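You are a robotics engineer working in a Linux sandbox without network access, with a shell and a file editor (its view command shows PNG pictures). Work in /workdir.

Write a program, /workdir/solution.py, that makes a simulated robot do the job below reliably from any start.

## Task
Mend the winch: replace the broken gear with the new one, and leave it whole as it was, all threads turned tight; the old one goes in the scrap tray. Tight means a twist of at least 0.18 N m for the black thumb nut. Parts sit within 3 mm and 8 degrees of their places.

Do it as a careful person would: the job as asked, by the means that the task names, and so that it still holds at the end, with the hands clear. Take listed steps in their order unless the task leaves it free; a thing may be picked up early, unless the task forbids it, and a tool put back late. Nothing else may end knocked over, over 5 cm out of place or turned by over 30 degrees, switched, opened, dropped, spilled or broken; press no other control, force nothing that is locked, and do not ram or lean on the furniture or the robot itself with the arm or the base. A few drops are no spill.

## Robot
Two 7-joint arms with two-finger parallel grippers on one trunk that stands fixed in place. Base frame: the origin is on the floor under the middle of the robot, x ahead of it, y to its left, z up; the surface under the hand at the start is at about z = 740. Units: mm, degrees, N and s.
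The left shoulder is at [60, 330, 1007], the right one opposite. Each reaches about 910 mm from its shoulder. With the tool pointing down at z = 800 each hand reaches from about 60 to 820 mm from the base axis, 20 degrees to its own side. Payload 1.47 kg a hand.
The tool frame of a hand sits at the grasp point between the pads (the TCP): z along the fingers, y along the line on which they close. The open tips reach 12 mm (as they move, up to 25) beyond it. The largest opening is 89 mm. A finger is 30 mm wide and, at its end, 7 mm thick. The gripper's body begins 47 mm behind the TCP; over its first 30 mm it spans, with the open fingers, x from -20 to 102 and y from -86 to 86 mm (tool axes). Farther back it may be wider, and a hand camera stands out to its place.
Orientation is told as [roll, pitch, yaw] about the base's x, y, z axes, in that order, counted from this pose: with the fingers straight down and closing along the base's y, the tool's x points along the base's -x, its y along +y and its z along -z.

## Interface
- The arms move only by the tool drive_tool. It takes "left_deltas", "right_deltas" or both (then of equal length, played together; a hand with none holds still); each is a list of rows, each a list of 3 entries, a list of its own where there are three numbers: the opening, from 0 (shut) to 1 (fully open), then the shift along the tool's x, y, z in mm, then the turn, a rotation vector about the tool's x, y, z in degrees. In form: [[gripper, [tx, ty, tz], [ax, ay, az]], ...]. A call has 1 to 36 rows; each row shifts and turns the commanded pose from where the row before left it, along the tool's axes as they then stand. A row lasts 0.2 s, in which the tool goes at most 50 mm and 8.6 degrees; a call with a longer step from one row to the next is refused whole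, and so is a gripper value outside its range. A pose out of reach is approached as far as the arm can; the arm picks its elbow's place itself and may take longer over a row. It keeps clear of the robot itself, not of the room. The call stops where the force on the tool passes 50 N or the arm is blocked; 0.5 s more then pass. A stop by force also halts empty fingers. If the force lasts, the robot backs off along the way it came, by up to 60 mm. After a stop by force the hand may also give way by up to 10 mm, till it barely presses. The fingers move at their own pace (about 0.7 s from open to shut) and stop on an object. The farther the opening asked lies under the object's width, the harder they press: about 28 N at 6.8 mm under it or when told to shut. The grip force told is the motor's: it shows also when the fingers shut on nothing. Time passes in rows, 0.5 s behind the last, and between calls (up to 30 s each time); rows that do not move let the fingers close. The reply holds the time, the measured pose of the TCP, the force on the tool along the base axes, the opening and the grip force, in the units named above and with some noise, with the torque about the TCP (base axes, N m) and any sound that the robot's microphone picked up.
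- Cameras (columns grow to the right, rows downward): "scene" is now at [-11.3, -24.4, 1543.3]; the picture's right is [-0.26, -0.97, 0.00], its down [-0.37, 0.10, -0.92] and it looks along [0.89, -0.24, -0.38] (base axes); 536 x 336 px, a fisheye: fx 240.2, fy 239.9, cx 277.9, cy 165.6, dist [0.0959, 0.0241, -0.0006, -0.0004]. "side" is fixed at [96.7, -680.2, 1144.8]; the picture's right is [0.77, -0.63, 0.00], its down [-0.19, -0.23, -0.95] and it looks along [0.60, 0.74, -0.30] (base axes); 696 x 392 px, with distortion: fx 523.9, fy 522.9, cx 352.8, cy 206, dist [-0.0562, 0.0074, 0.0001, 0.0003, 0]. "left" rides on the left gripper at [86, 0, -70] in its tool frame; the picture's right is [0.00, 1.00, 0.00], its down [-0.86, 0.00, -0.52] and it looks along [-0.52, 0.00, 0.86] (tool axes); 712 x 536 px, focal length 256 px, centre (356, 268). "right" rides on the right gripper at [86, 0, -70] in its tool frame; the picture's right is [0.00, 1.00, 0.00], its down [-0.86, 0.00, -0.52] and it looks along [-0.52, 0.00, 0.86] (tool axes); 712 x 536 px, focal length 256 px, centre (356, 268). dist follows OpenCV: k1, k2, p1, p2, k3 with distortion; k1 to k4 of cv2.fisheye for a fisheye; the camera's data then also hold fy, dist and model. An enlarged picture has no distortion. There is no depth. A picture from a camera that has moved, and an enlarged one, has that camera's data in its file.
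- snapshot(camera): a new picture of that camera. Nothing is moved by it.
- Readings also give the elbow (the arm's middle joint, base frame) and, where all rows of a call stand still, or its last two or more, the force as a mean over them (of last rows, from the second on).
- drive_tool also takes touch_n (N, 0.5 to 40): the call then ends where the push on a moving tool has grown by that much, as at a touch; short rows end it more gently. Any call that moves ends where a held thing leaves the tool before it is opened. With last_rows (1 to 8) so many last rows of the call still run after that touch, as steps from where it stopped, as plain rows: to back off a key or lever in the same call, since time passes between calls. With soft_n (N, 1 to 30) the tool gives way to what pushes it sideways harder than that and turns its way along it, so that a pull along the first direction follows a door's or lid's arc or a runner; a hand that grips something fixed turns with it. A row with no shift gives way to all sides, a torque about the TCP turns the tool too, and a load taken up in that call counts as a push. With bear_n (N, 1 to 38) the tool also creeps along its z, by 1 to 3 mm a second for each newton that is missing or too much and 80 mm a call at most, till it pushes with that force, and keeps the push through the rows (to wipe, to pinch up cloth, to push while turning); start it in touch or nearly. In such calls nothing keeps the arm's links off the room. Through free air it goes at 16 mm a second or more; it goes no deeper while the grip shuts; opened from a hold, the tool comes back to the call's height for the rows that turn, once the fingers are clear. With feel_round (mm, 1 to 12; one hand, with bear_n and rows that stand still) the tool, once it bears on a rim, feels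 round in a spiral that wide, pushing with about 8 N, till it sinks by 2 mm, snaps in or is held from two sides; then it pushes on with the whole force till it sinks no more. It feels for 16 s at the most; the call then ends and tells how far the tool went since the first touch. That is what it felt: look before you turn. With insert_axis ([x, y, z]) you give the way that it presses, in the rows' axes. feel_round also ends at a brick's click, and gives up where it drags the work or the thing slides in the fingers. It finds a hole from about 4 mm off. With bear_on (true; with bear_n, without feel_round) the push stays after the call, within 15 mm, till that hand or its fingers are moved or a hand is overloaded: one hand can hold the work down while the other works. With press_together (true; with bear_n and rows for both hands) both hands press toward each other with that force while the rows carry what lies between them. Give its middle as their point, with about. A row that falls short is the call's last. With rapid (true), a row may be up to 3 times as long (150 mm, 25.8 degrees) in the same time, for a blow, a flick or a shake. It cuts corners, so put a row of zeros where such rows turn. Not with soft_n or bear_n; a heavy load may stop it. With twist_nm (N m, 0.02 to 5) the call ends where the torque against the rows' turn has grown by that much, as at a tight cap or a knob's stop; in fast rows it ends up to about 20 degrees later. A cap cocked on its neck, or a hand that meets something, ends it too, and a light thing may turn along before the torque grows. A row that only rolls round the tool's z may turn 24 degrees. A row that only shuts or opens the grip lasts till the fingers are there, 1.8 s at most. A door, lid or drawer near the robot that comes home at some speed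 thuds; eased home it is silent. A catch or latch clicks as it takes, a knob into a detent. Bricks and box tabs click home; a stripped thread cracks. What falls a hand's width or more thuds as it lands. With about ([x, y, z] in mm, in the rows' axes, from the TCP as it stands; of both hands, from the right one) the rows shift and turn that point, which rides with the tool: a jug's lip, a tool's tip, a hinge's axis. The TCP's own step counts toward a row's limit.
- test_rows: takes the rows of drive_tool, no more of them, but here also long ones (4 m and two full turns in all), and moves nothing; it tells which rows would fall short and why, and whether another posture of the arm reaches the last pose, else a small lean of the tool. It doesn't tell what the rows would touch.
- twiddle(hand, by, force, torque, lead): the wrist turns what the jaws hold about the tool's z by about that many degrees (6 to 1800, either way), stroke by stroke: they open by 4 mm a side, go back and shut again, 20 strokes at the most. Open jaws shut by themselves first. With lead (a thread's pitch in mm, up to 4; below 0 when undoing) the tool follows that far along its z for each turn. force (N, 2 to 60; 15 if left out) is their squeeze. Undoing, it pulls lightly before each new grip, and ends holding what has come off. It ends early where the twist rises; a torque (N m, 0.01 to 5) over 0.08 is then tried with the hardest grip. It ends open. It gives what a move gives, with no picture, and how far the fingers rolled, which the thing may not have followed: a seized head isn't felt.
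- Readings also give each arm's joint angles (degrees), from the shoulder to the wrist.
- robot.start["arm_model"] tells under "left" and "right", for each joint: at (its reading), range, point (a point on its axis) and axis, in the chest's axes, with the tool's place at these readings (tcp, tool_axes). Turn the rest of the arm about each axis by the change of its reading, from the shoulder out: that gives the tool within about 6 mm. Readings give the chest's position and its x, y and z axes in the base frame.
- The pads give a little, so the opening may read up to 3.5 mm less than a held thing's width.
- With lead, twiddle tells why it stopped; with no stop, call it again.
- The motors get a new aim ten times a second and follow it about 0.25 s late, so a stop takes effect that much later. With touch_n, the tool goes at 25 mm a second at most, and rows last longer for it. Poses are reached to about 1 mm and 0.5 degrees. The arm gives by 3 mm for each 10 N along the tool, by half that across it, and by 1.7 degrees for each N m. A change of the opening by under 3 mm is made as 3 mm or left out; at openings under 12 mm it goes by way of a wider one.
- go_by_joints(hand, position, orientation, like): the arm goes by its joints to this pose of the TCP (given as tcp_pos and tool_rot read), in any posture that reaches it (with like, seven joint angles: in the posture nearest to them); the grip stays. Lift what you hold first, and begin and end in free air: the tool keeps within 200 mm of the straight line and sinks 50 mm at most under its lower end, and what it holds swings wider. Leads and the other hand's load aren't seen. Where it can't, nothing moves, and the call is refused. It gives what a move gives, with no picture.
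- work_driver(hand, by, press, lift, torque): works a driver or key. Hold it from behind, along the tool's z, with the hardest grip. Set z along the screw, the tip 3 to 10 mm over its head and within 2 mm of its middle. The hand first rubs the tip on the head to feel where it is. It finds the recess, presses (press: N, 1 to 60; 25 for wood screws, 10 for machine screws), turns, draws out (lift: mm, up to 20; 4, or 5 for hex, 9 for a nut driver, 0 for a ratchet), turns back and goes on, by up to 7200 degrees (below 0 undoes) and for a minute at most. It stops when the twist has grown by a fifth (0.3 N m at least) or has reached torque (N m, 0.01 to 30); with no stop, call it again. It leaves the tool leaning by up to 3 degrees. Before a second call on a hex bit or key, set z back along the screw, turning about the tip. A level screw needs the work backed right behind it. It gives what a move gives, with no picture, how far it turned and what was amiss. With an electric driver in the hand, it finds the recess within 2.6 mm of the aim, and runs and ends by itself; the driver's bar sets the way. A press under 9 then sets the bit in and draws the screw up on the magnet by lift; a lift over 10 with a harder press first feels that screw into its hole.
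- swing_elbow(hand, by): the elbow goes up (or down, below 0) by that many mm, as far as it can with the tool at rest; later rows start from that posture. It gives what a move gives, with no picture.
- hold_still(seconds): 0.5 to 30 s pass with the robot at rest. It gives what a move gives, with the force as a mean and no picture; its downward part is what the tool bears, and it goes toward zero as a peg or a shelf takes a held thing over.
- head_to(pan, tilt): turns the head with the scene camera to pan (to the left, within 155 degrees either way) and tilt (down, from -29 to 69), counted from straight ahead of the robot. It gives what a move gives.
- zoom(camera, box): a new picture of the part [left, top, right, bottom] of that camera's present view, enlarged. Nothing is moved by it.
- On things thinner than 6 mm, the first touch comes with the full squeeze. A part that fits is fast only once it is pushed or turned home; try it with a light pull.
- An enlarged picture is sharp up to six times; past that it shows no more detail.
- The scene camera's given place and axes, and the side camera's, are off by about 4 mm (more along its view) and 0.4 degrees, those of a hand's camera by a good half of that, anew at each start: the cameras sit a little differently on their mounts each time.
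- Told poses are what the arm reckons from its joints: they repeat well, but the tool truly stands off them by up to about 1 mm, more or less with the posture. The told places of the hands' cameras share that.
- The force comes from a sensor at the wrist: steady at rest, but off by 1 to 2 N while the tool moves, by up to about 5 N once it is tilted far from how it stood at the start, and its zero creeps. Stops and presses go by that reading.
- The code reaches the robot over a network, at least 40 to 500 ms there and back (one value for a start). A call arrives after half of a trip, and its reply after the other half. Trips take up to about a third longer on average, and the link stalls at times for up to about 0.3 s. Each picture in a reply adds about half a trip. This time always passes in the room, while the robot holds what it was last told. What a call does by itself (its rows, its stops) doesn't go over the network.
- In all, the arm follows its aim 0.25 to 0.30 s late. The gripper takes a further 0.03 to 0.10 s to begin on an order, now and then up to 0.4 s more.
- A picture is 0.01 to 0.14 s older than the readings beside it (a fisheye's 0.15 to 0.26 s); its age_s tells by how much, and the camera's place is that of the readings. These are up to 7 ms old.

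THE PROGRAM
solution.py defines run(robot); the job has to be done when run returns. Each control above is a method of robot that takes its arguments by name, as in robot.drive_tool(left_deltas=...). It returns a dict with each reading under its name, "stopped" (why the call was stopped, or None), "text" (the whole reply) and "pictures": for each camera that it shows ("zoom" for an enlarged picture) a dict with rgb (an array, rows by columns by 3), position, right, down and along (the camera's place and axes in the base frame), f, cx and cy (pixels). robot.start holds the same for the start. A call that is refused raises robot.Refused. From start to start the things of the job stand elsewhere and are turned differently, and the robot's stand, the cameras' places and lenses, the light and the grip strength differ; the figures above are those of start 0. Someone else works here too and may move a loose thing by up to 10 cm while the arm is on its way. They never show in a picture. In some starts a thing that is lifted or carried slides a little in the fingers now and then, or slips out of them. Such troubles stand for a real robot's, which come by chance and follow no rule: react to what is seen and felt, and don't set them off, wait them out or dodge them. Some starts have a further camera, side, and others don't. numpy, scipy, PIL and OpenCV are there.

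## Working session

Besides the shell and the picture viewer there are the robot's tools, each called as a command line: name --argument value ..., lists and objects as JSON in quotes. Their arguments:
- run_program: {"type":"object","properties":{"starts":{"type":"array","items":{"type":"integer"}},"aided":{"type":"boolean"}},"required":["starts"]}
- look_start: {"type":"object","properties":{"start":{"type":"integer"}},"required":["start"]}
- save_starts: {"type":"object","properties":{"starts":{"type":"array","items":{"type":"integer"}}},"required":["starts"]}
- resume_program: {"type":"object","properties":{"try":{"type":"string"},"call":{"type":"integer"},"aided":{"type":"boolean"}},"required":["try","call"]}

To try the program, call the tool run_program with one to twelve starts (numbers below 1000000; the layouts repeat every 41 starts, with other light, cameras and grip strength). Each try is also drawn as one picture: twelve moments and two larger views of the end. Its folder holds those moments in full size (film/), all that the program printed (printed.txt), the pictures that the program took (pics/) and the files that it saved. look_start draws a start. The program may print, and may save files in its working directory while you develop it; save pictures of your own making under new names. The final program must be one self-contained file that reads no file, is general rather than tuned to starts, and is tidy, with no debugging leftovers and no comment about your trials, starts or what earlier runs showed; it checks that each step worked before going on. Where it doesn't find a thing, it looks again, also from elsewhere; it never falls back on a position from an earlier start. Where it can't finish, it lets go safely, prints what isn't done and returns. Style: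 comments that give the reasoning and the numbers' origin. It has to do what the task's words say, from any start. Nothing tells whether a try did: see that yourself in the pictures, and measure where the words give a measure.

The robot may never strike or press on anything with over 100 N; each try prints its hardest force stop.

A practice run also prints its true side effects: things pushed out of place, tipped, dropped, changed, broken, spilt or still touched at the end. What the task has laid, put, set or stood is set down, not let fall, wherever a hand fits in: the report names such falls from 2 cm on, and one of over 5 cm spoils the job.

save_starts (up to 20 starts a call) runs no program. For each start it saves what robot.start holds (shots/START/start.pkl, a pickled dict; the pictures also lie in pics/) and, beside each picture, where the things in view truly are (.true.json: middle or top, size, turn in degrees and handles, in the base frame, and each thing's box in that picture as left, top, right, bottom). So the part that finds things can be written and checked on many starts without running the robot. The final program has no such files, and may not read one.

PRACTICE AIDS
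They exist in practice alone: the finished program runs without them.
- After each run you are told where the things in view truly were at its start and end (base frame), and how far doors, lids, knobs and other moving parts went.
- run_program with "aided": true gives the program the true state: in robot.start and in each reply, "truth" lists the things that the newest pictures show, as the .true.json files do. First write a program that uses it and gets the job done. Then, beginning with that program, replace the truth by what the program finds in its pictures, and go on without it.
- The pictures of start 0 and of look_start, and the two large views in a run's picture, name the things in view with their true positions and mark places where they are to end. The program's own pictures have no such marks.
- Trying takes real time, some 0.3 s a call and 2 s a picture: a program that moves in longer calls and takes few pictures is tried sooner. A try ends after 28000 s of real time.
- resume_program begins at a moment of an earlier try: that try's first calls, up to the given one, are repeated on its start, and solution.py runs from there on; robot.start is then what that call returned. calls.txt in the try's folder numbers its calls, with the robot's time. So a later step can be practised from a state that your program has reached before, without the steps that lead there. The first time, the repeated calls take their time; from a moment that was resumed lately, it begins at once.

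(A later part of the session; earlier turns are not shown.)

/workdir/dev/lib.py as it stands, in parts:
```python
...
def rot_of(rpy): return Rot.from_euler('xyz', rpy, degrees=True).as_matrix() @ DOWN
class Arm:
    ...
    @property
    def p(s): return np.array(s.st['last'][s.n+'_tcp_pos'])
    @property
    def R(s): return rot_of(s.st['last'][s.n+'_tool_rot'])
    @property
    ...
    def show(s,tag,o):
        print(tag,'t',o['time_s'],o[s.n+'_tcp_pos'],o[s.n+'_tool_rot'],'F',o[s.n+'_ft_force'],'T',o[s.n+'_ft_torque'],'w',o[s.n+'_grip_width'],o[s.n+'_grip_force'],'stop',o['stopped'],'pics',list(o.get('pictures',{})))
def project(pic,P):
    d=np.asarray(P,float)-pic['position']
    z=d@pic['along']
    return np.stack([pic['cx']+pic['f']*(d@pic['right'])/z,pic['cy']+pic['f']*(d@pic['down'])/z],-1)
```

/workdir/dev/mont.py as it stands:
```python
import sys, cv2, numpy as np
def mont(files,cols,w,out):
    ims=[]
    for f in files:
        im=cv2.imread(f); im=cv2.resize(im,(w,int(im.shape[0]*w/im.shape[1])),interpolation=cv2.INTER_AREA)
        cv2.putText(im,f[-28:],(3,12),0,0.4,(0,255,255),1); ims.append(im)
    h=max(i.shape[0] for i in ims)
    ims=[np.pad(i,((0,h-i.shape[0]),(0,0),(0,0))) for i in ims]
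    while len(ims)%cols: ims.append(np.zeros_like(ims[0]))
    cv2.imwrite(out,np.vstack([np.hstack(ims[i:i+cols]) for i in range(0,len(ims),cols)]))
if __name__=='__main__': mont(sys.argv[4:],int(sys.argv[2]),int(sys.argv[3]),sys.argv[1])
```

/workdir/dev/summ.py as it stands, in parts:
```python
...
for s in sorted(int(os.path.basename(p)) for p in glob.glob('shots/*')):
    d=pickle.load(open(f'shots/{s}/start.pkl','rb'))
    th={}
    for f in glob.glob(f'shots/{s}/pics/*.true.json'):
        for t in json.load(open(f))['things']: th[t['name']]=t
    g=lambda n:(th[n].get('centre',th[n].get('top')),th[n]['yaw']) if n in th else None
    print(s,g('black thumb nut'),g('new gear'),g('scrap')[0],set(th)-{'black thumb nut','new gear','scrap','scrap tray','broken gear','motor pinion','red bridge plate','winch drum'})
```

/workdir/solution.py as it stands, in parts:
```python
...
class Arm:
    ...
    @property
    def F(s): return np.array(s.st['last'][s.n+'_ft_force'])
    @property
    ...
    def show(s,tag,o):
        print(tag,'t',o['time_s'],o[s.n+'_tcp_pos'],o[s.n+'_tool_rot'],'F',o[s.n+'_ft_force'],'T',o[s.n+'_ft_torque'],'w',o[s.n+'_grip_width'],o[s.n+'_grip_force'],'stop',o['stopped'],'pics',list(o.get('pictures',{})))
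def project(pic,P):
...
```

View /workdir/dev/m.png

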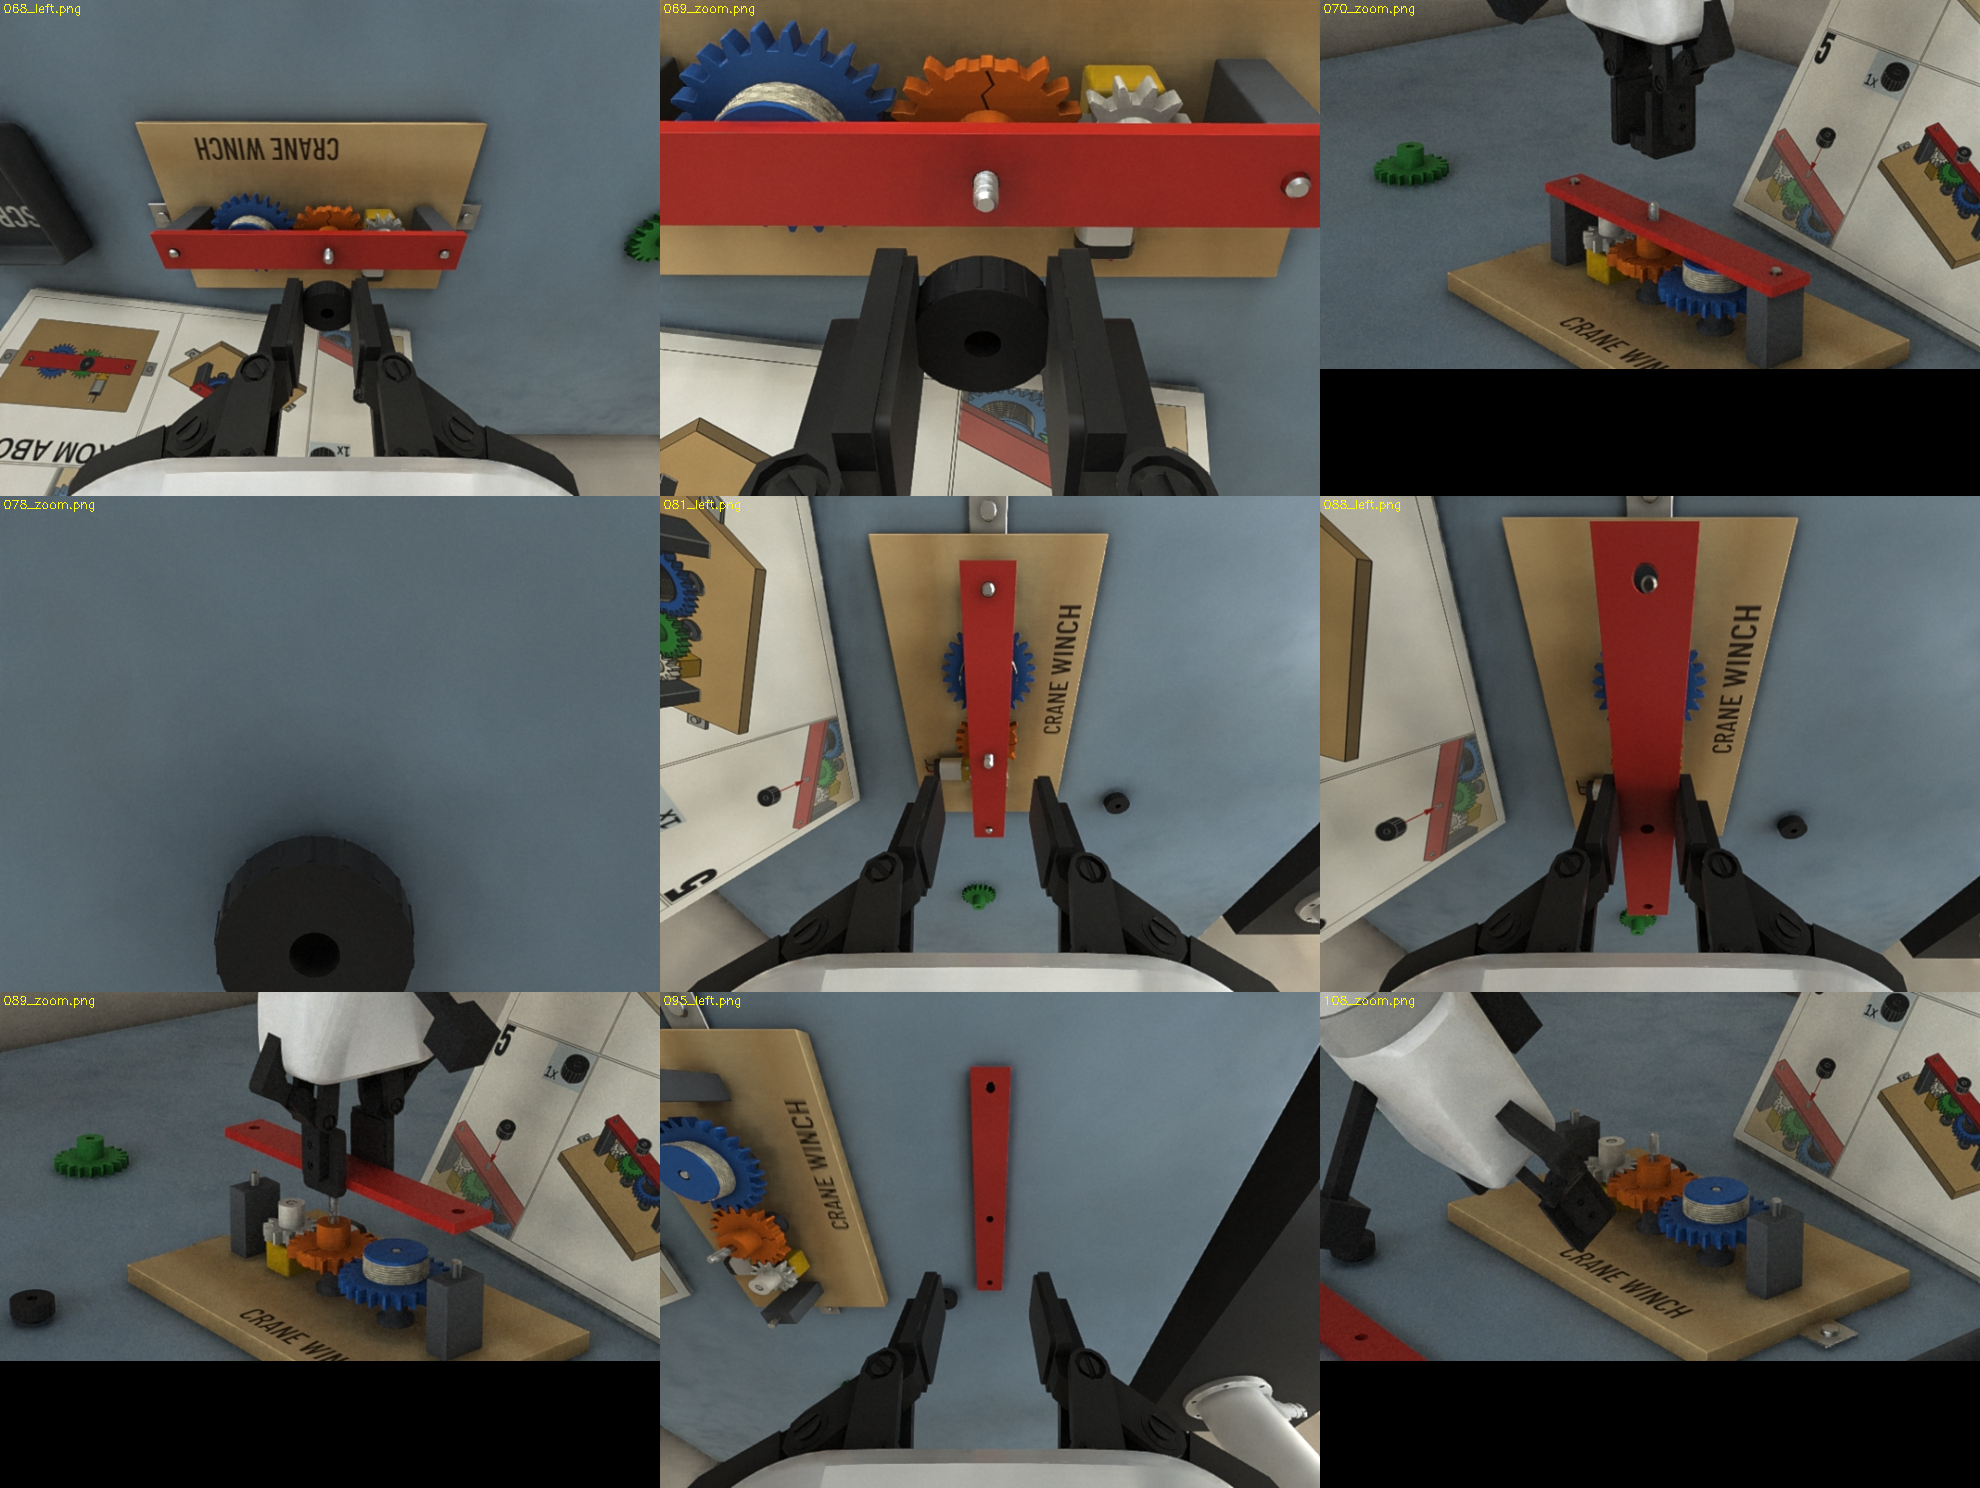

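```bash
cd /workdir/runs/005_start0/pics; python3 ../../../dev/mont.py ../../../dev/m2.png 2 712 100_zoom.png 101_zoom.png 104_zoom.png 107_zoom.png
```

```text
(no output)
```

View /workdir/dev/m2.png

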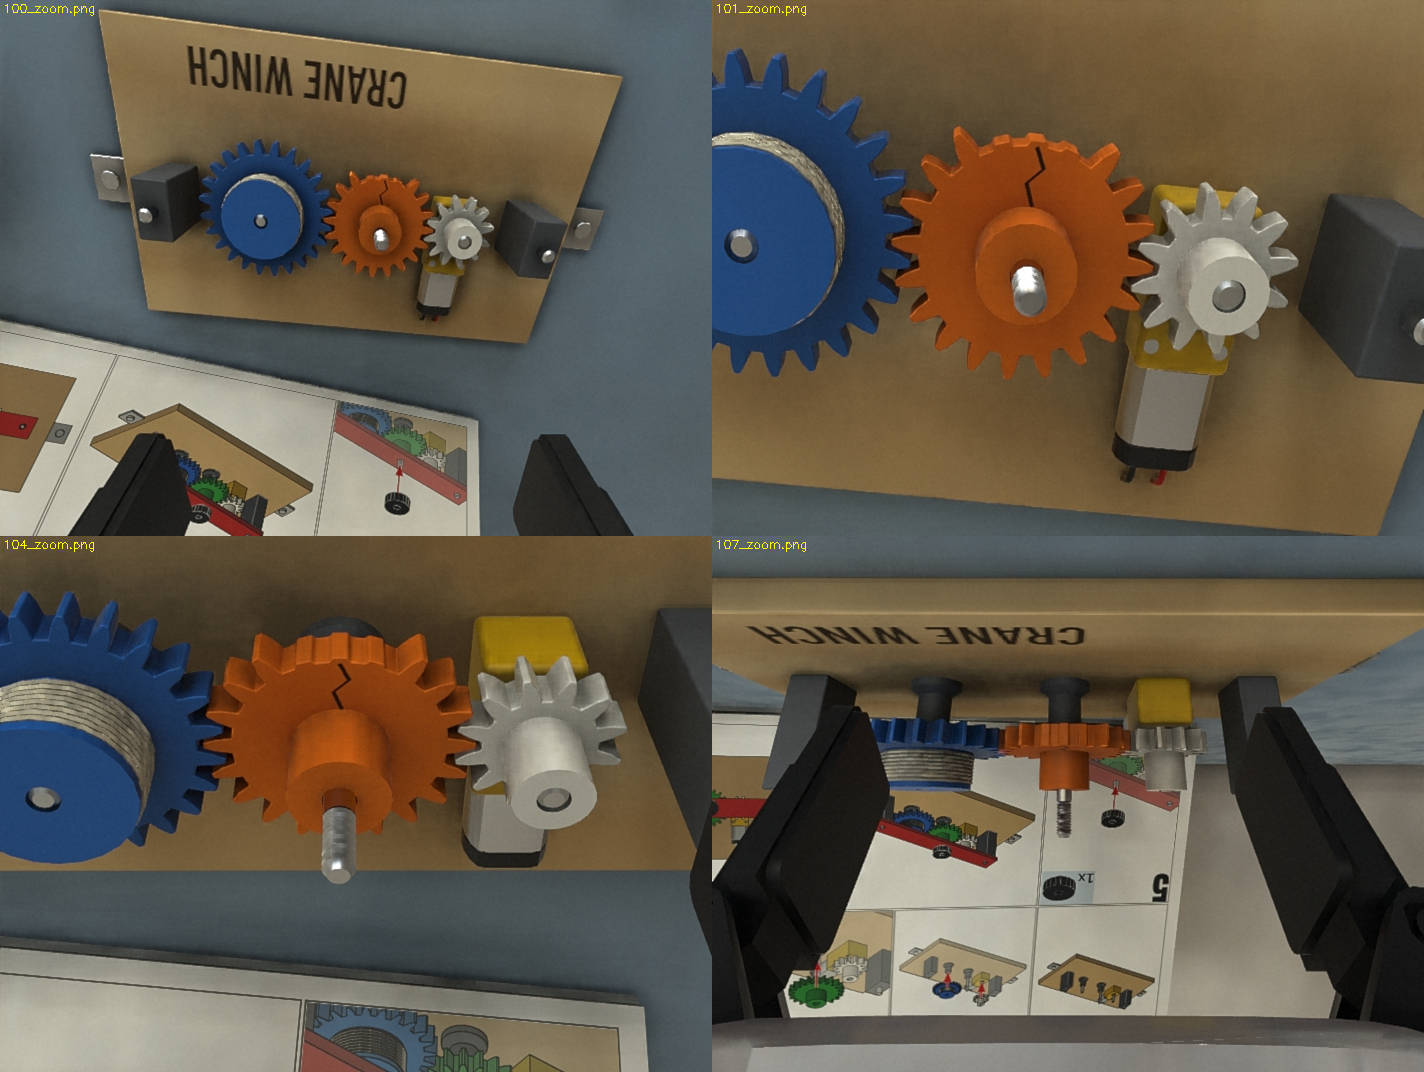

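```bash
cd /workdir; cat > dev/cams.py <<'E'
import pickle, json, glob, os, sys, numpy as np, cv2
sys.path.insert(0,'dev')
from lib import *
tiles=[]
for s in range(30):
    d=pickle.load(open(f'shots/{s}/start.pkl','rb'))
    th={}
    for f in glob.glob(f'shots/{s}/pics/*.true.json'):
        for t in json.load(open(f))['things']: th[t['name']]=t
    out=[s]
    for h in('left','right'):
        p=d['pictures'][h]; R=rot_of(d[h+'_tool_rot']); 
        out+=[np.round(R.T@(p['position']-d[h+'_tcp_pos']),0),np.round(R.T@p['along'],2),p['f'],p['rgb'].shape[:2],p['cx'],p['cy'],'dist' in p]
    if s<12: print(*out)
    n=th['black thumb nut']['centre']
    p=d['pictures']['left']
    xs=np.arange(300,-560,-3.5)+n[0]; ys=np.arange(620,-500,-3.5)+n[1]
    X,Y=np.meshgrid(xs,ys,indexing='ij')
    uv=project(p,np.stack([X,Y,X*0+740],-1)).astype(np.float32)
    im=cv2.remap(p['rgb'],uv[...,0],uv[...,1],1)[...,::-1].copy()
    for k in range(-500,301,100): 
        r=int((300-k)/3.5); cv2.line(im,(0,r),(6,r),(0,255,255))
    for k in range(-400,601,100): 
        r=int((620-k)/3.5); cv2.line(im,(r,0),(r,6 if k else 14),(0,255,255))
    cv2.putText(im,str(s),(10,25),0,.6,(0,0,255),2)
    tiles.append(im)
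cv2.imwrite('dev/m.png',np.vstack([np.hstack(tiles[i:i+6]) for i in range(0,30,6)]))
E
python3 dev/cams.py
```

```text
0 [ 86.  -0. -71.] [-0.52 -0.    0.86] 256.4 (536, 712) 356.0 268.0 False [ 85.   0. -70.] [-0.52  0.    0.86] 256.4 (536, 712) 356.0 268.0 False
1 [ 85.  -0. -70.] [-0.52  0.    0.86] 256.4 (536, 712) 356.0 268.0 False [ 86.  -0. -71.] [-0.52 -0.    0.86] 256.4 (536, 712) 356.0 268.0 False
2 [ 86.  -0. -70.] [-0.52 -0.    0.86] 256.4 (536, 712) 356.0 268.0 False [ 85.   0. -70.] [-0.52  0.    0.86] 256.4 (536, 712) 356.0 268.0 False
3 [ 85.   0. -70.] [-0.52 -0.    0.86] 256.4 (536, 712) 356.0 268.0 False [ 86.  -1. -70.] [-0.52 -0.    0.86] 256.4 (536, 712) 356.0 268.0 False
4 [ 86.  -0. -70.] [-0.52  0.    0.86] 256.4 (536, 712) 356.0 268.0 False [ 85.   0. -70.] [-0.52  0.    0.86] 256.4 (536, 712) 356.0 268.0 False
5 [ 86.   0. -70.] [-0.52  0.    0.86] 256.4 (536, 712) 356.0 268.0 False [ 85.  -0. -70.] [-0.52  0.    0.86] 256.4 (536, 712) 356.0 268.0 False
6 [ 85.   0. -70.] [-0.52  0.    0.86] 256.4 (536, 712) 356.0 268.0 False [ 86.  -0. -70.] [-0.52  0.    0.86] 256.4 (536, 712) 356.0 268.0 False
7 [ 86.   0. -70.] [-0.52 -0.    0.86] 256.4 (536, 712) 356.0 268.0 False [ 85.  -0. -70.] [-0.52 -0.    0.86] 256.4 (536, 712) 356.0 268.0 False
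8 [ 85.   0. -71.] [-0.52  0.    0.86] 256.4 (536, 712) 356.0 268.0 False [ 86.  -0. -70.] [-0.52 -0.    0.86] 256.4 (536, 712) 356.0 268.0 False
9 [ 86.  -0. -70.] [-0.52 -0.    0.86] 256.4 (536, 712) 356.0 268.0 False [ 85.   0. -70.] [-0.52 -0.    0.86] 256.4 (536, 712) 356.0 268.0 False
10 [ 86.  -0. -71.] [-0.52  0.    0.86] 256.4 (536, 712) 356.0 268.0 False [ 85.   0. -70.] [-0.52 -0.    0.86] 256.4 (536, 712) 356.0 268.0 False
11 [ 85.   0. -70.] [-0.52  0.    0.86] 256.4 (536, 712) 356.0 268.0 False [ 86.  -0. -70.] [-0.52  0.    0.86] 256.4 (536, 712) 356.0 268.0 False
```

View /workdir/dev/m.png

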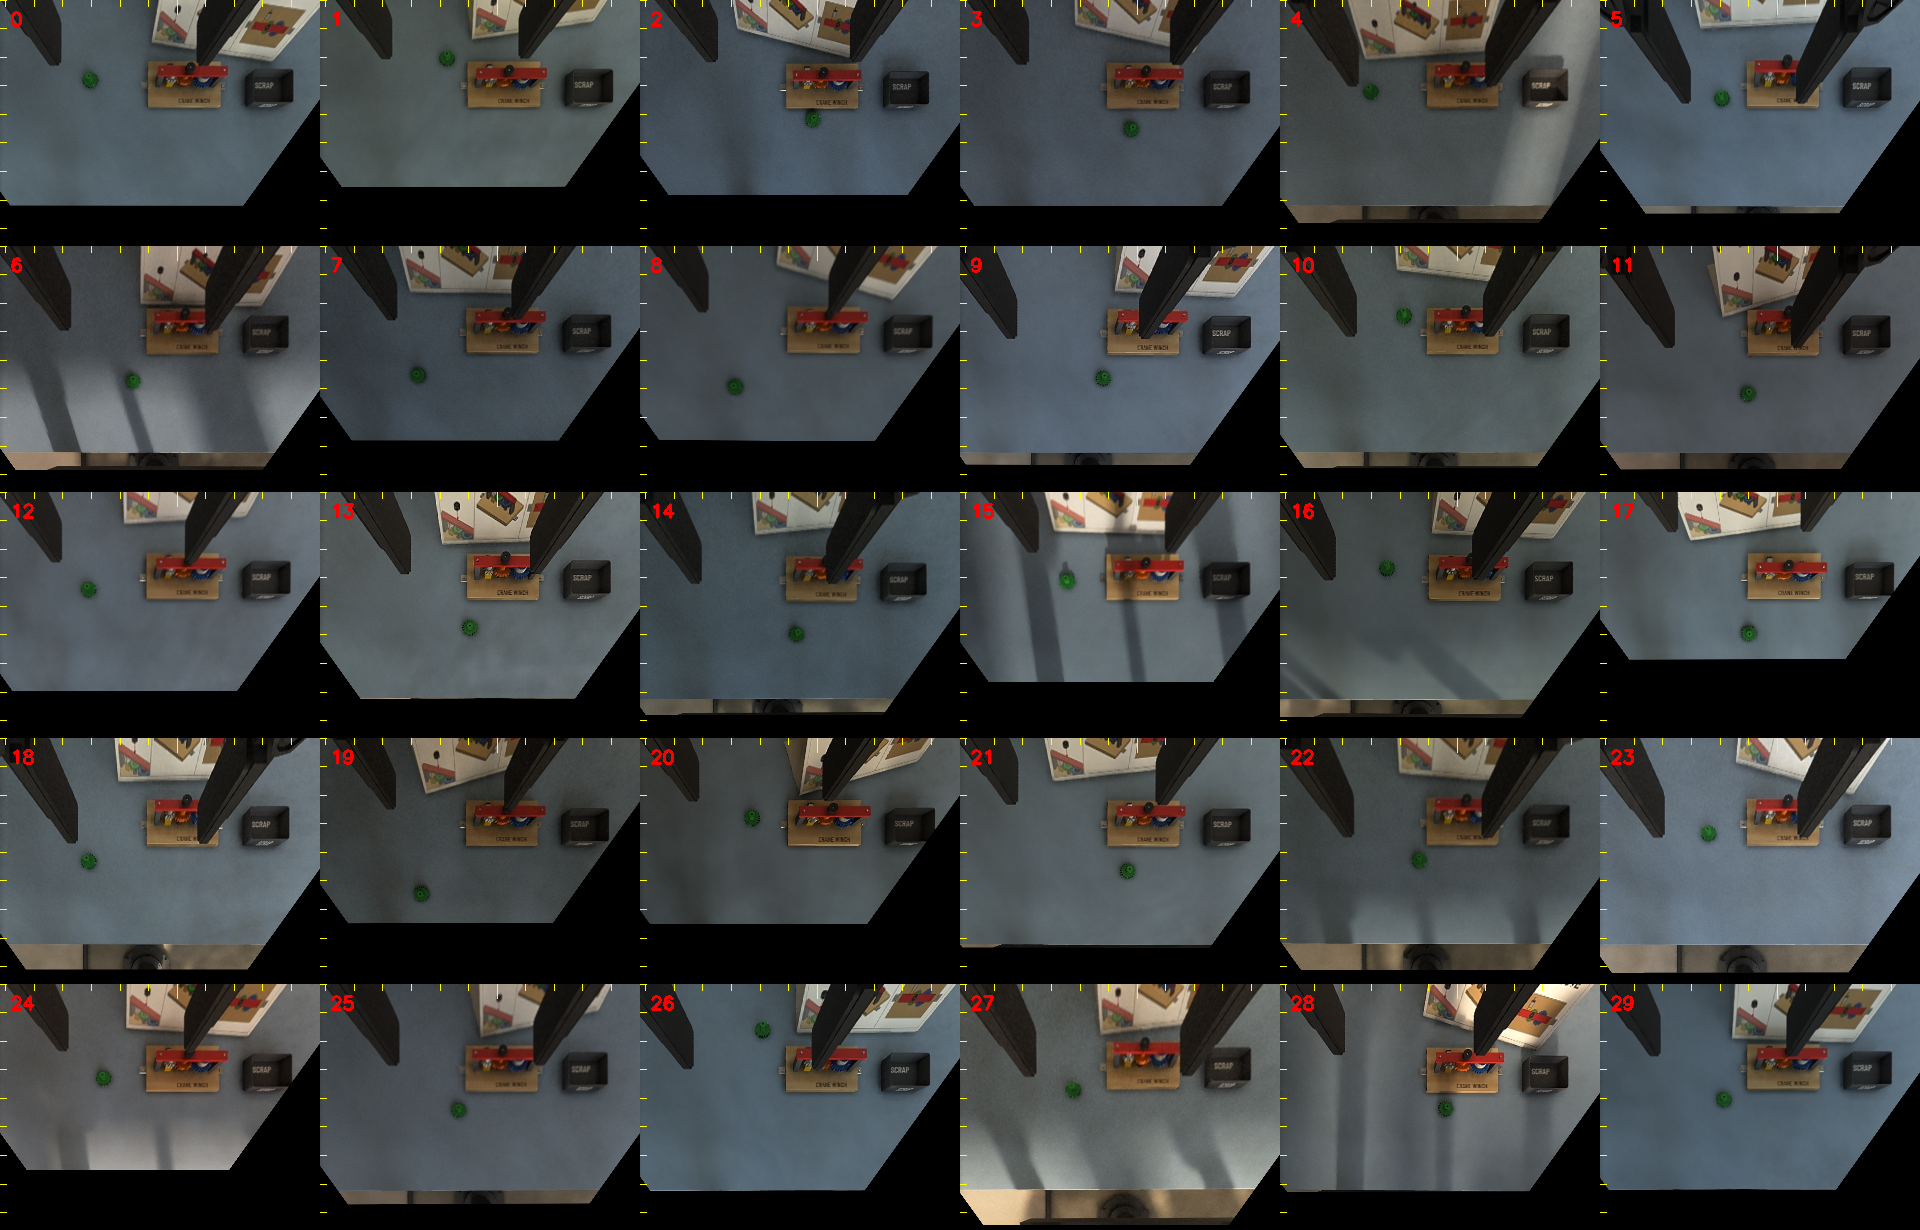

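```bash
cd /workdir; cat > dev/lib2.py <<'E'
import numpy as np, cv2, pickle
from scipy.spatial.transform import Rotation
DOWN = np.diag([-1.0, 1.0, -1.0]); UP=np.array([0,0,1.0])
def turn(v): return Rotation.from_rotvec(v, degrees=True).as_matrix()
def rotvec(R): return Rotation.from_matrix(R).as_rotvec(degrees=True)
def pose(p,R=np.eye(3)):
    T=np.eye(4); T[:3,:3]=R; T[:3,3]=p; return T
def tool(p,yaw=0,lean=0): return pose(p,turn([0,0,yaw])@turn([0,-lean,0])@DOWN)
def up(T,h): return pose(T[:3,3]+h*UP,T[:3,:3])
def tip(w): return 25.2-55.6+np.sqrt(55.6**2-((w-18)/2)**2)
class Hand:
    def __init__(s,robot,name,st):
        s.r=robot; s.n=name; s.st=st; s.sign=1 if name=='left' else -1
        s.aim=s.pose; s.opening=89 if s.get('grip_force')<5 and s.w>80 else (0 if s.get('grip_force')>5 else s.w)
        s.shoulder=np.array([60,330*s.sign,1007.])
    def get(s,k): return s.st['last'][s.n+'_'+k]
    @property
    def pose(s): return pose(s.get('tcp_pos'),Rotation.from_euler('xyz',s.get('tool_rot'),degrees=True).as_matrix()@DOWN)
    @property
    def w(s): return s.get('grip_width')
    def drive(s,rows,**k):
        for i in range(0,len(rows),36):
            o=s.r.drive_tool(**{s.n+'_deltas':rows[i:i+36]},**k); s.st['last']=o
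            if o['stopped']: break
        return o
    def rows(s,T,step=40,ang=8):
        rv=rotvec(s.aim[:3,:3].T@T[:3,:3]); d=T[:3,3]-s.aim[:3,3]
        n=int(max(1,np.ceil(np.linalg.norm(d)/step),np.ceil(np.linalg.norm(rv)/ang)))
        rows=[[s.opening/89,((s.aim[:3,:3]@turn(rv*i/n)).T@d/n).tolist(),(rv/n).tolist()] for i in range(n)]
        s.aim=T.copy(); return rows
    def still(s,n): return [[s.opening/89,[0,0,0],[0,0,0]]]*n
    def move(s,*Ts,step=40,exact=False,tag='move',**k):
        rows=[]
        for T in Ts: rows+=s.rows(T,step)
        o=s.drive(rows+(s.still(2) if exact else []),**k)
        if o['stopped'] or np.linalg.norm(s.pose[:3,3]-T[:3,3])>2.5: s.aim=s.pose
        s.show(tag,T)
        if exact and not o['stopped']:
            for i in range(3):
                e=np.linalg.norm(s.pose[:3,3]-T[:3,3]); a=np.linalg.norm(rotvec(s.pose[:3,:3].T@T[:3,:3]))
                if e<0.35 and a<0.2: break
                s.aim=s.pose; o=s.drive(s.rows(T)+s.still(2)); s.show('  fix',T)
        return o
    def grip(s,mm):
        s.opening=mm; o=s.drive(s.still(1)); s.show('grip'); return o
    def show(s,tag,T=None):
        o=s.st['last']
        extra=[l for l in o['text'].split('\n') if not l.startswith(('left','right','chest','head','time_s'))]
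        print(s.n[0],tag,o['time_s'],s.get('tcp_pos'),s.get('tool_rot'),'' if T is None else np.round(s.pose[:3,3]-T[:3,3],1),'F',s.get('ft_force'),'T',s.get('ft_torque'),'w',s.w,s.get('grip_force'),'q7',s.get('joint angles')[6],[e[:110] for e in extra] or '')
    def bearing(s,p): return np.degrees(np.arctan2(*(np.asarray(p)-s.shoulder)[1::-1]))
    def reach(s,T):
        ax=T[:3,3]-247*T[:3,2]; d=ax-s.shoulder; along=d@T[:3,2]
        return np.hypot(np.sqrt(d@d-along**2)-76,along)
    def yaw_for(s,p): return s.bearing(p)+20*s.sign
    def lean_for(s,*ps):
        for lean in range(0,40,2):
            if all(s.reach(tool(p,s.yaw_for(p),lean))<632 for p in ps): return lean
        return lean
E
cat dev/lib2.py > solution.py; cat >> solution.py <<'E'
def run(robot):
    st={'last':robot.start}
    L=Hand(robot,'left',st); R=Hand(robot,'right',st)
    th={}
    def see(h,names=(),zoom=False):
        o=robot.snapshot(camera=h.n if h else 'side')
        pickle.dump({'last':{k:v for k,v in st['last'].items() if k not in('pictures',)},'truth':o['truth']},open(f'meta_{len(seen):03d}.pkl','wb')); seen.append(0)
        for t in o['truth']: th[t['name']]=t
        print('   SEE',[(t['name'],t.get('centre'),t['yaw'],t.get('tilt')) for t in o['truth'] if t['name'] in names],'tcp',h.get('tcp_pos') if h else '')
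        if zoom: robot.zoom(camera=h.n,box=[223,170,489,370])
    seen=[]
    for t in robot.start['truth']: th[t['name']]=t
    C=lambda n:np.array(th[n].get('centre',th[n].get('top')),float)
    NUT,PL,OLD,NEW='black thumb nut','red bridge plate','broken gear','new gear'
    S=C(NUT)*[1,1,0]
    park=lambda h:h.move(tool([380,360*h.sign,980],0),tag='park')
    W,O=(L,R) if S[1]>=0 else (R,L)
    park(O)
    def at(p,z): return np.array([p[0],p[1],z])
    y0=W.yaw_for(S); y1=y0+W.sign*120
    lo,hi=sorted([y0,y1])
    W.move(tool(at(S,900)-[30,0,0],y0),exact=True); see(W)
    W.opening=38
    W.move(tool(at(S,860),lo)); W.move(tool(at(S,828.7),lo),step=12,exact=True)
    def roll(h,deg,rise):
        n=int(np.ceil(abs(deg)/24)); rows=[[h.opening/89,[0,0,0],[0,0,-deg/n]]]*n
        h.aim=h.aim@pose([0,0,0],turn([0,0,-deg])); return rows
    for k in range(26):
        W.opening=0; rows=W.still(1)+roll(W,120,0)+W.rows(up(W.aim,0.333))+W.still(1)
        W.drive(rows); W.show('undo%d'%k)
        if k>=15:
            T=W.aim.copy(); W.move(up(T,2.0),tag='pull')
            if W.get('ft_force')[2]>-2.5: break
            W.move(T,tag='back')
        W.opening=35; W.drive(W.still(1)+roll(W,-120,0)+W.still(1))
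    W.move(up(W.aim,20),step=8); see(W,[NUT],True)
    g=C(NEW)
    spots=[S+[dx,dy,0] for dx in(-140,-200,-260) for dy in (0,-60,60,-120,120)]
    ps=min((S+[dx,dy,0] for dx in(-150,-200,-260) for dy in (0,-60,-120)),key=lambda p:np.linalg.norm(p-S)+1e4*(abs(g[0]-p[0])<90 and abs(g[1]-p[1])<190))
    ns=min(spots,key=lambda p:np.linalg.norm(p-S)+1e4*(np.linalg.norm((g-p)[:2])<120)+1e4*(abs(ps[0]-p[0])<70 and abs(ps[1]-p[1])<170))
    print('spots',ps,ns)
    def putdown(h,T,open_to,name):
        h.move(pose(at(T[:3,3],h.aim[2,3]),T[:3,:3]),step=30); see(h,[name])
        h.move(up(T,8),step=20); h.move(up(T,-6),step=1.5,touch_n=3,tag='touch'); h.grip(open_to)
        h.move(up(h.aim,70)); see(h,[name])
    putdown(W,tool(at(ns,766.7),W.yaw_for(ns)),42,NUT)
    py=90*W.sign
    W.opening=46
    W.move(tool(at(C(PL),870),py)); see(W); W.move(tool(at(C(PL),821.5),py),step=15,exact=True); W.grip(0)
    W.move(up(W.aim,12),step=3); W.move(up(W.aim,15),step=8); see(W,[PL])
    putdown(W,tool(at(ps,765.5),py),46,PL)
    if W is L: park(L)
    # old gear
    lean=R.lean_for(at(S,860)); print('lean',lean)
    def hub(h,p,z0,lean,yaw=None):
        yaw=h.yaw_for(p) if yaw is None else yaw
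        a=np.radians(lean); tipc=at(p,z0+8+1.5+15*np.sin(a))
        T=tool(tipc,yaw,lean); return pose(tipc-T[:3,2]*(25.2-0)+T[:3,0]*0,T[:3,:3])
    T=hub(R,S,773,lean); R.opening=32
    R.move(up(T,120)); R.move(up(T,50),exact=True); see(R,[OLD],True)
    R.move(T,step=12,exact=True); R.grip(0); R.move(up(R.aim,14),step=3); R.move(up(R.aim,32),step=6); see(R,[OLD],True)
    putdown(R,hub(R,C('scrap'),744,lean),34,OLD)
    park(R)
    g=C(NEW); lean=L.lean_for(at(S,860),at(g,830)); print('lean',lean)
    L.opening=40
    for i in range(3):
        g=C(NEW); T=hub(L,g,740,lean); L.move(up(T,70),exact=True); see(L,[NEW])
        if np.linalg.norm(g-C(NEW))<2: break
    see(L,[NEW],True)
    L.move(T,step=15,exact=True); L.grip(0); L.move(up(T,80),step=15); see(L,[NEW],True)
    T=hub(L,S,773,lean)
    L.move(up(T,48),step=30,exact=True); see(L,[NEW],True)
    L.move(up(T,-2),step=2,touch_n=4,tag='insert'); see(L,[NEW],True)
    for k in range(8):
        if L.pose[2,3]<T[2,3]+2: break
        Rz=pose(S)@pose([0,0,0],turn([0,0,3]))@pose(-S)
        T=Rz@T; L.move(Rz@up(L.aim,0.5),tag='twist'); L.move(up(T,-2),step=2,touch_n=4,tag='insert')
    L.grip(32); L.move(up(L.aim,60),step=15); see(L,[NEW,'motor pinion','winch drum'],True)
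    if W is R: park(L)
    W.opening=50
    for i in range(3):
        g=C(PL); yy=(th[PL]['yaw']+90+90)%180-90+py; T=tool(at(g,765.9),yy); W.move(up(T,100),exact=True); see(W,[PL])
        if np.linalg.norm(g-C(PL))<2: break
    W.move(T,step=15,exact=True); W.grip(0); W.move(up(T,80),step=15); see(W,[PL])
    T=tool(at(S,821.9)+[0,-13,0],py)
    W.move(up(T,24),step=30,exact=True); see(W,[PL])
    W.move(up(T,-3),step=2,touch_n=4,tag='insert'); W.grip(44); W.move(up(W.aim,50)); see(W,[PL])
    for i in range(3):
        g=C(NUT); T=tool(at(g,766.7),W.yaw_for(g)); W.move(up(T,90),exact=True); see(W,[NUT])
        if np.linalg.norm(g-C(NUT))<2: break
    W.move(T,step=15,exact=True); W.grip(0); W.move(up(T,80),step=15); see(W,[NUT],True)
    T=tool(at(S,828.7),hi)
    W.move(up(T,18),step=30,exact=True); see(W,[NUT],True)
    W.move(up(T,3),step=1.5,touch_n=3,tag='insert'); see(W,[NUT])
    W.move(up(W.aim,-1.0),tag='press')
    for k in range(26):
        W.opening=0; W.drive(W.still(1)); o=W.drive(roll(W,-120,0)+W.rows(up(W.aim,-0.333)),twist_nm=0.1); W.show('do%d'%k)
        if o['stopped']: W.aim=W.pose; break
        W.opening=35; W.drive(W.still(1)+roll(W,120,0)+W.still(1))
        if k in (0,3): see(W,[NUT])
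    for k in range(6):
        W.drive(roll(W,-3,0)+W.still(2)); W.show('tight')
        if abs(W.get('ft_torque')[2])>0.3: break
    W.grip(40); W.move(up(W.aim,80)); see(W,[NUT,PL,NEW])
E
```

```text
(no output)
```

run_program --starts '[0]' --aided true

```text
start 0: the program ran to its end; ended at 367 s after 245 calls; force stops 7, the hardest at 73 N; side effects: none; picture: runs/006_start0/film.png
truly, at the start (base frame, mm): motor pinion middle [646.0, 41.0, 784.0], turned -90.0 degrees; winch drum middle [646.0, -55.0, 784.0], turned -90.0 degrees; new gear middle [663.0, 308.0, 751.0], turned 4.0 degrees; red bridge plate middle [646.0, -13.0, 799.0], turned -90.0 degrees; black thumb nut middle [646.0, 0.0, 808.0], turned -90.0 degrees; broken gear middle [648.0, 0.0, 784.0], turned -90.0 degrees; scrap top [626.0, -290.0, 744.0], turned -90.0 degrees; scrap tray middle [626.0, -290.0, 755.0], turned -90.0 degrees
truly, at the end (base frame, mm): motor pinion middle [646.0, 41.0, 784.0], turned -84.0 degrees; winch drum middle [646.0, -55.0, 784.0], turned -68.0 degrees; new gear middle [506.0, -203.0, 751.0], turned -94.0 degrees; red bridge plate middle [646.0, -13.0, 799.0], turned -90.0 degrees; black thumb nut middle [646.0, 0.0, 808.0], turned 159.0 degrees; broken gear middle [648.0, 0.0, 784.0], turned -97.0 degrees; scrap top [626.0, -290.0, 744.0], turned -90.0 degrees; winch leaflet middle [857.0, -125.0, 873.0], turned -99.0 degrees; scrap tray middle [626.0, -290.0, 755.0], turned -90.0 degrees; green plug middle [438.0, -681.0, 746.0], turned 90.0 degrees
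3 N']
l do9 309.5 [646.0, -0.5, 830.2] [0.0, 0.1, -9.8]  F [1.0, -3.1, -0.2] T [0.08, -0.04, 0.01] w 24.0 27.4 q7 -159.9 ['stops so far: 7, the hardest at 73 N']
l do10 314.6 [646.0, -0.7, 830.4] [0.0, 0.0, -9.5]  F [-0.1, -2.4, 0.3] T [-0.1, 0.0, 0.0] w 25.5 27.7 q7 -160.0 ['stops so far: 7, the hardest at 73 N']
l do11 319.8 [646.2, -0.6, 830.2] [0.0, 0.1, -9.8]  F [-1.0, -2.6, 0.1] T [-0.01, -0.04, 0.01] w 25.5 28.0 q7 -160.7 ['stops so far: 7, the hardest at 73 N']
l do12 325.0 [646.6, -0.5, 830.2] [0.1, -0.1, -9.9]  F [3.2, -3.0, 0.3] T [-0.14, 0.03, 0.02] w 24.0 27.9 q7 -160.7 ['stops so far: 7, the hardest at 73 N']
l do13 330.6 [646.2, -0.7, 829.5] [0.0, -0.1, -9.5]  F [0.8, -2.3, 0.3] T [-0.14, 0.07, 0.0] w 25.5 27.7 q7 -159.6 ['stops so far: 7, the hardest at 73 N']
l do14 336.4 [646.3, -0.9, 829.2] [0.0, 0.0, -9.8]  F [2.9, -3.0, 0.3] T [-0.06, -0.1, 0.02] w 25.5 27.7 q7 -160.2 ['stops so far: 7, the hardest at 73 N']
l do15 341.5 [646.0, -0.6, 828.8] [0.0, 0.1, -9.9]  F [0.3, -3.1, 0.1] T [0.04, 0.01, -0.03] w 24.0 28.1 q7 -160.3 ['stops so far: 7, the hardest at 73 N']
l do16 347.3 [646.4, -0.8, 828.5] [0.0, -0.2, -9.8]  F [2.8, -2.3, 0.1] T [0.02, -0.04, 0.0] w 25.5 27.8 q7 -160.3 ['stops so far: 7, the hardest at 73 N']
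l do17 353.4 [646.1, -0.8, 827.9] [0.1, 0.0, -9.8]  F [2.8, -3.8, 0.2] T [0.05, 0.01, -0.02] w 25.5 28.3 q7 -159.9 ['stops so far: 7, the hardest at 73 N']
l do18 359.2 [645.9, -0.6, 828.1] [0.1, 0.1, -9.9]  F [-0.3, -2.6, 0.2] T [-0.01, -0.03, 0.01] w 24.0 28.3 q7 -160.2 ['stops so far: 7, the hardest at 73 N']
l do19 363.8 [645.5, 0.9, 827.7] [0.2, -0.1, 91.3]  F [-2.4, 0.9, 0.3] T [-0.02, -0.1, 0.03] w 24.4 27.6 q7 -65.7 ['stops so far: 7, the hardest at 73 N', 'stopped in row 3 (left hand): the torque grew by the amount asked; the commanded pose is now the measured one']
l tight 365.1 [645.6, 0.9, 827.6] [0.2, -0.3, 88.9]  F [0.2, 1.7, 0.5] T [0.18, 0.38, 0.35] w 24.4 27.9 q7 -67.8 ['stops so far: 7, the hardest at 73 N']
l grip 366.1 [645.4, -0.0, 828.2] [0.2, -0.3, 88.3]  F [0.0, 0.2, -0.2] T [-0.03, 0.0, 0.0] w 40.5 0.2 q7 -68.2 ['stops so far: 7, the hardest at 73 N']
l move 367.1 [645.7, 0.2, 908.3] [0.2, -0.2, 88.3] [ 0.2 -0.7  0.6] F [0.1, -0.3, 0.1] T [0.04, 0.01, 0.01] w 40.5 0.0 q7 -67.1 ['stops so far: 7, the hardest at 73 N']
   SEE [('new gear', [506.0, -203.0, 751.0], -94.0, 0), ('red bridge plate', [646.0, -13.0, 799.0], -90.0, 0), ('black thumb nut', [646.0, 0.0, 808.0], 159.0, 0)] tcp [645.7, 0.2, 908.3]
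```

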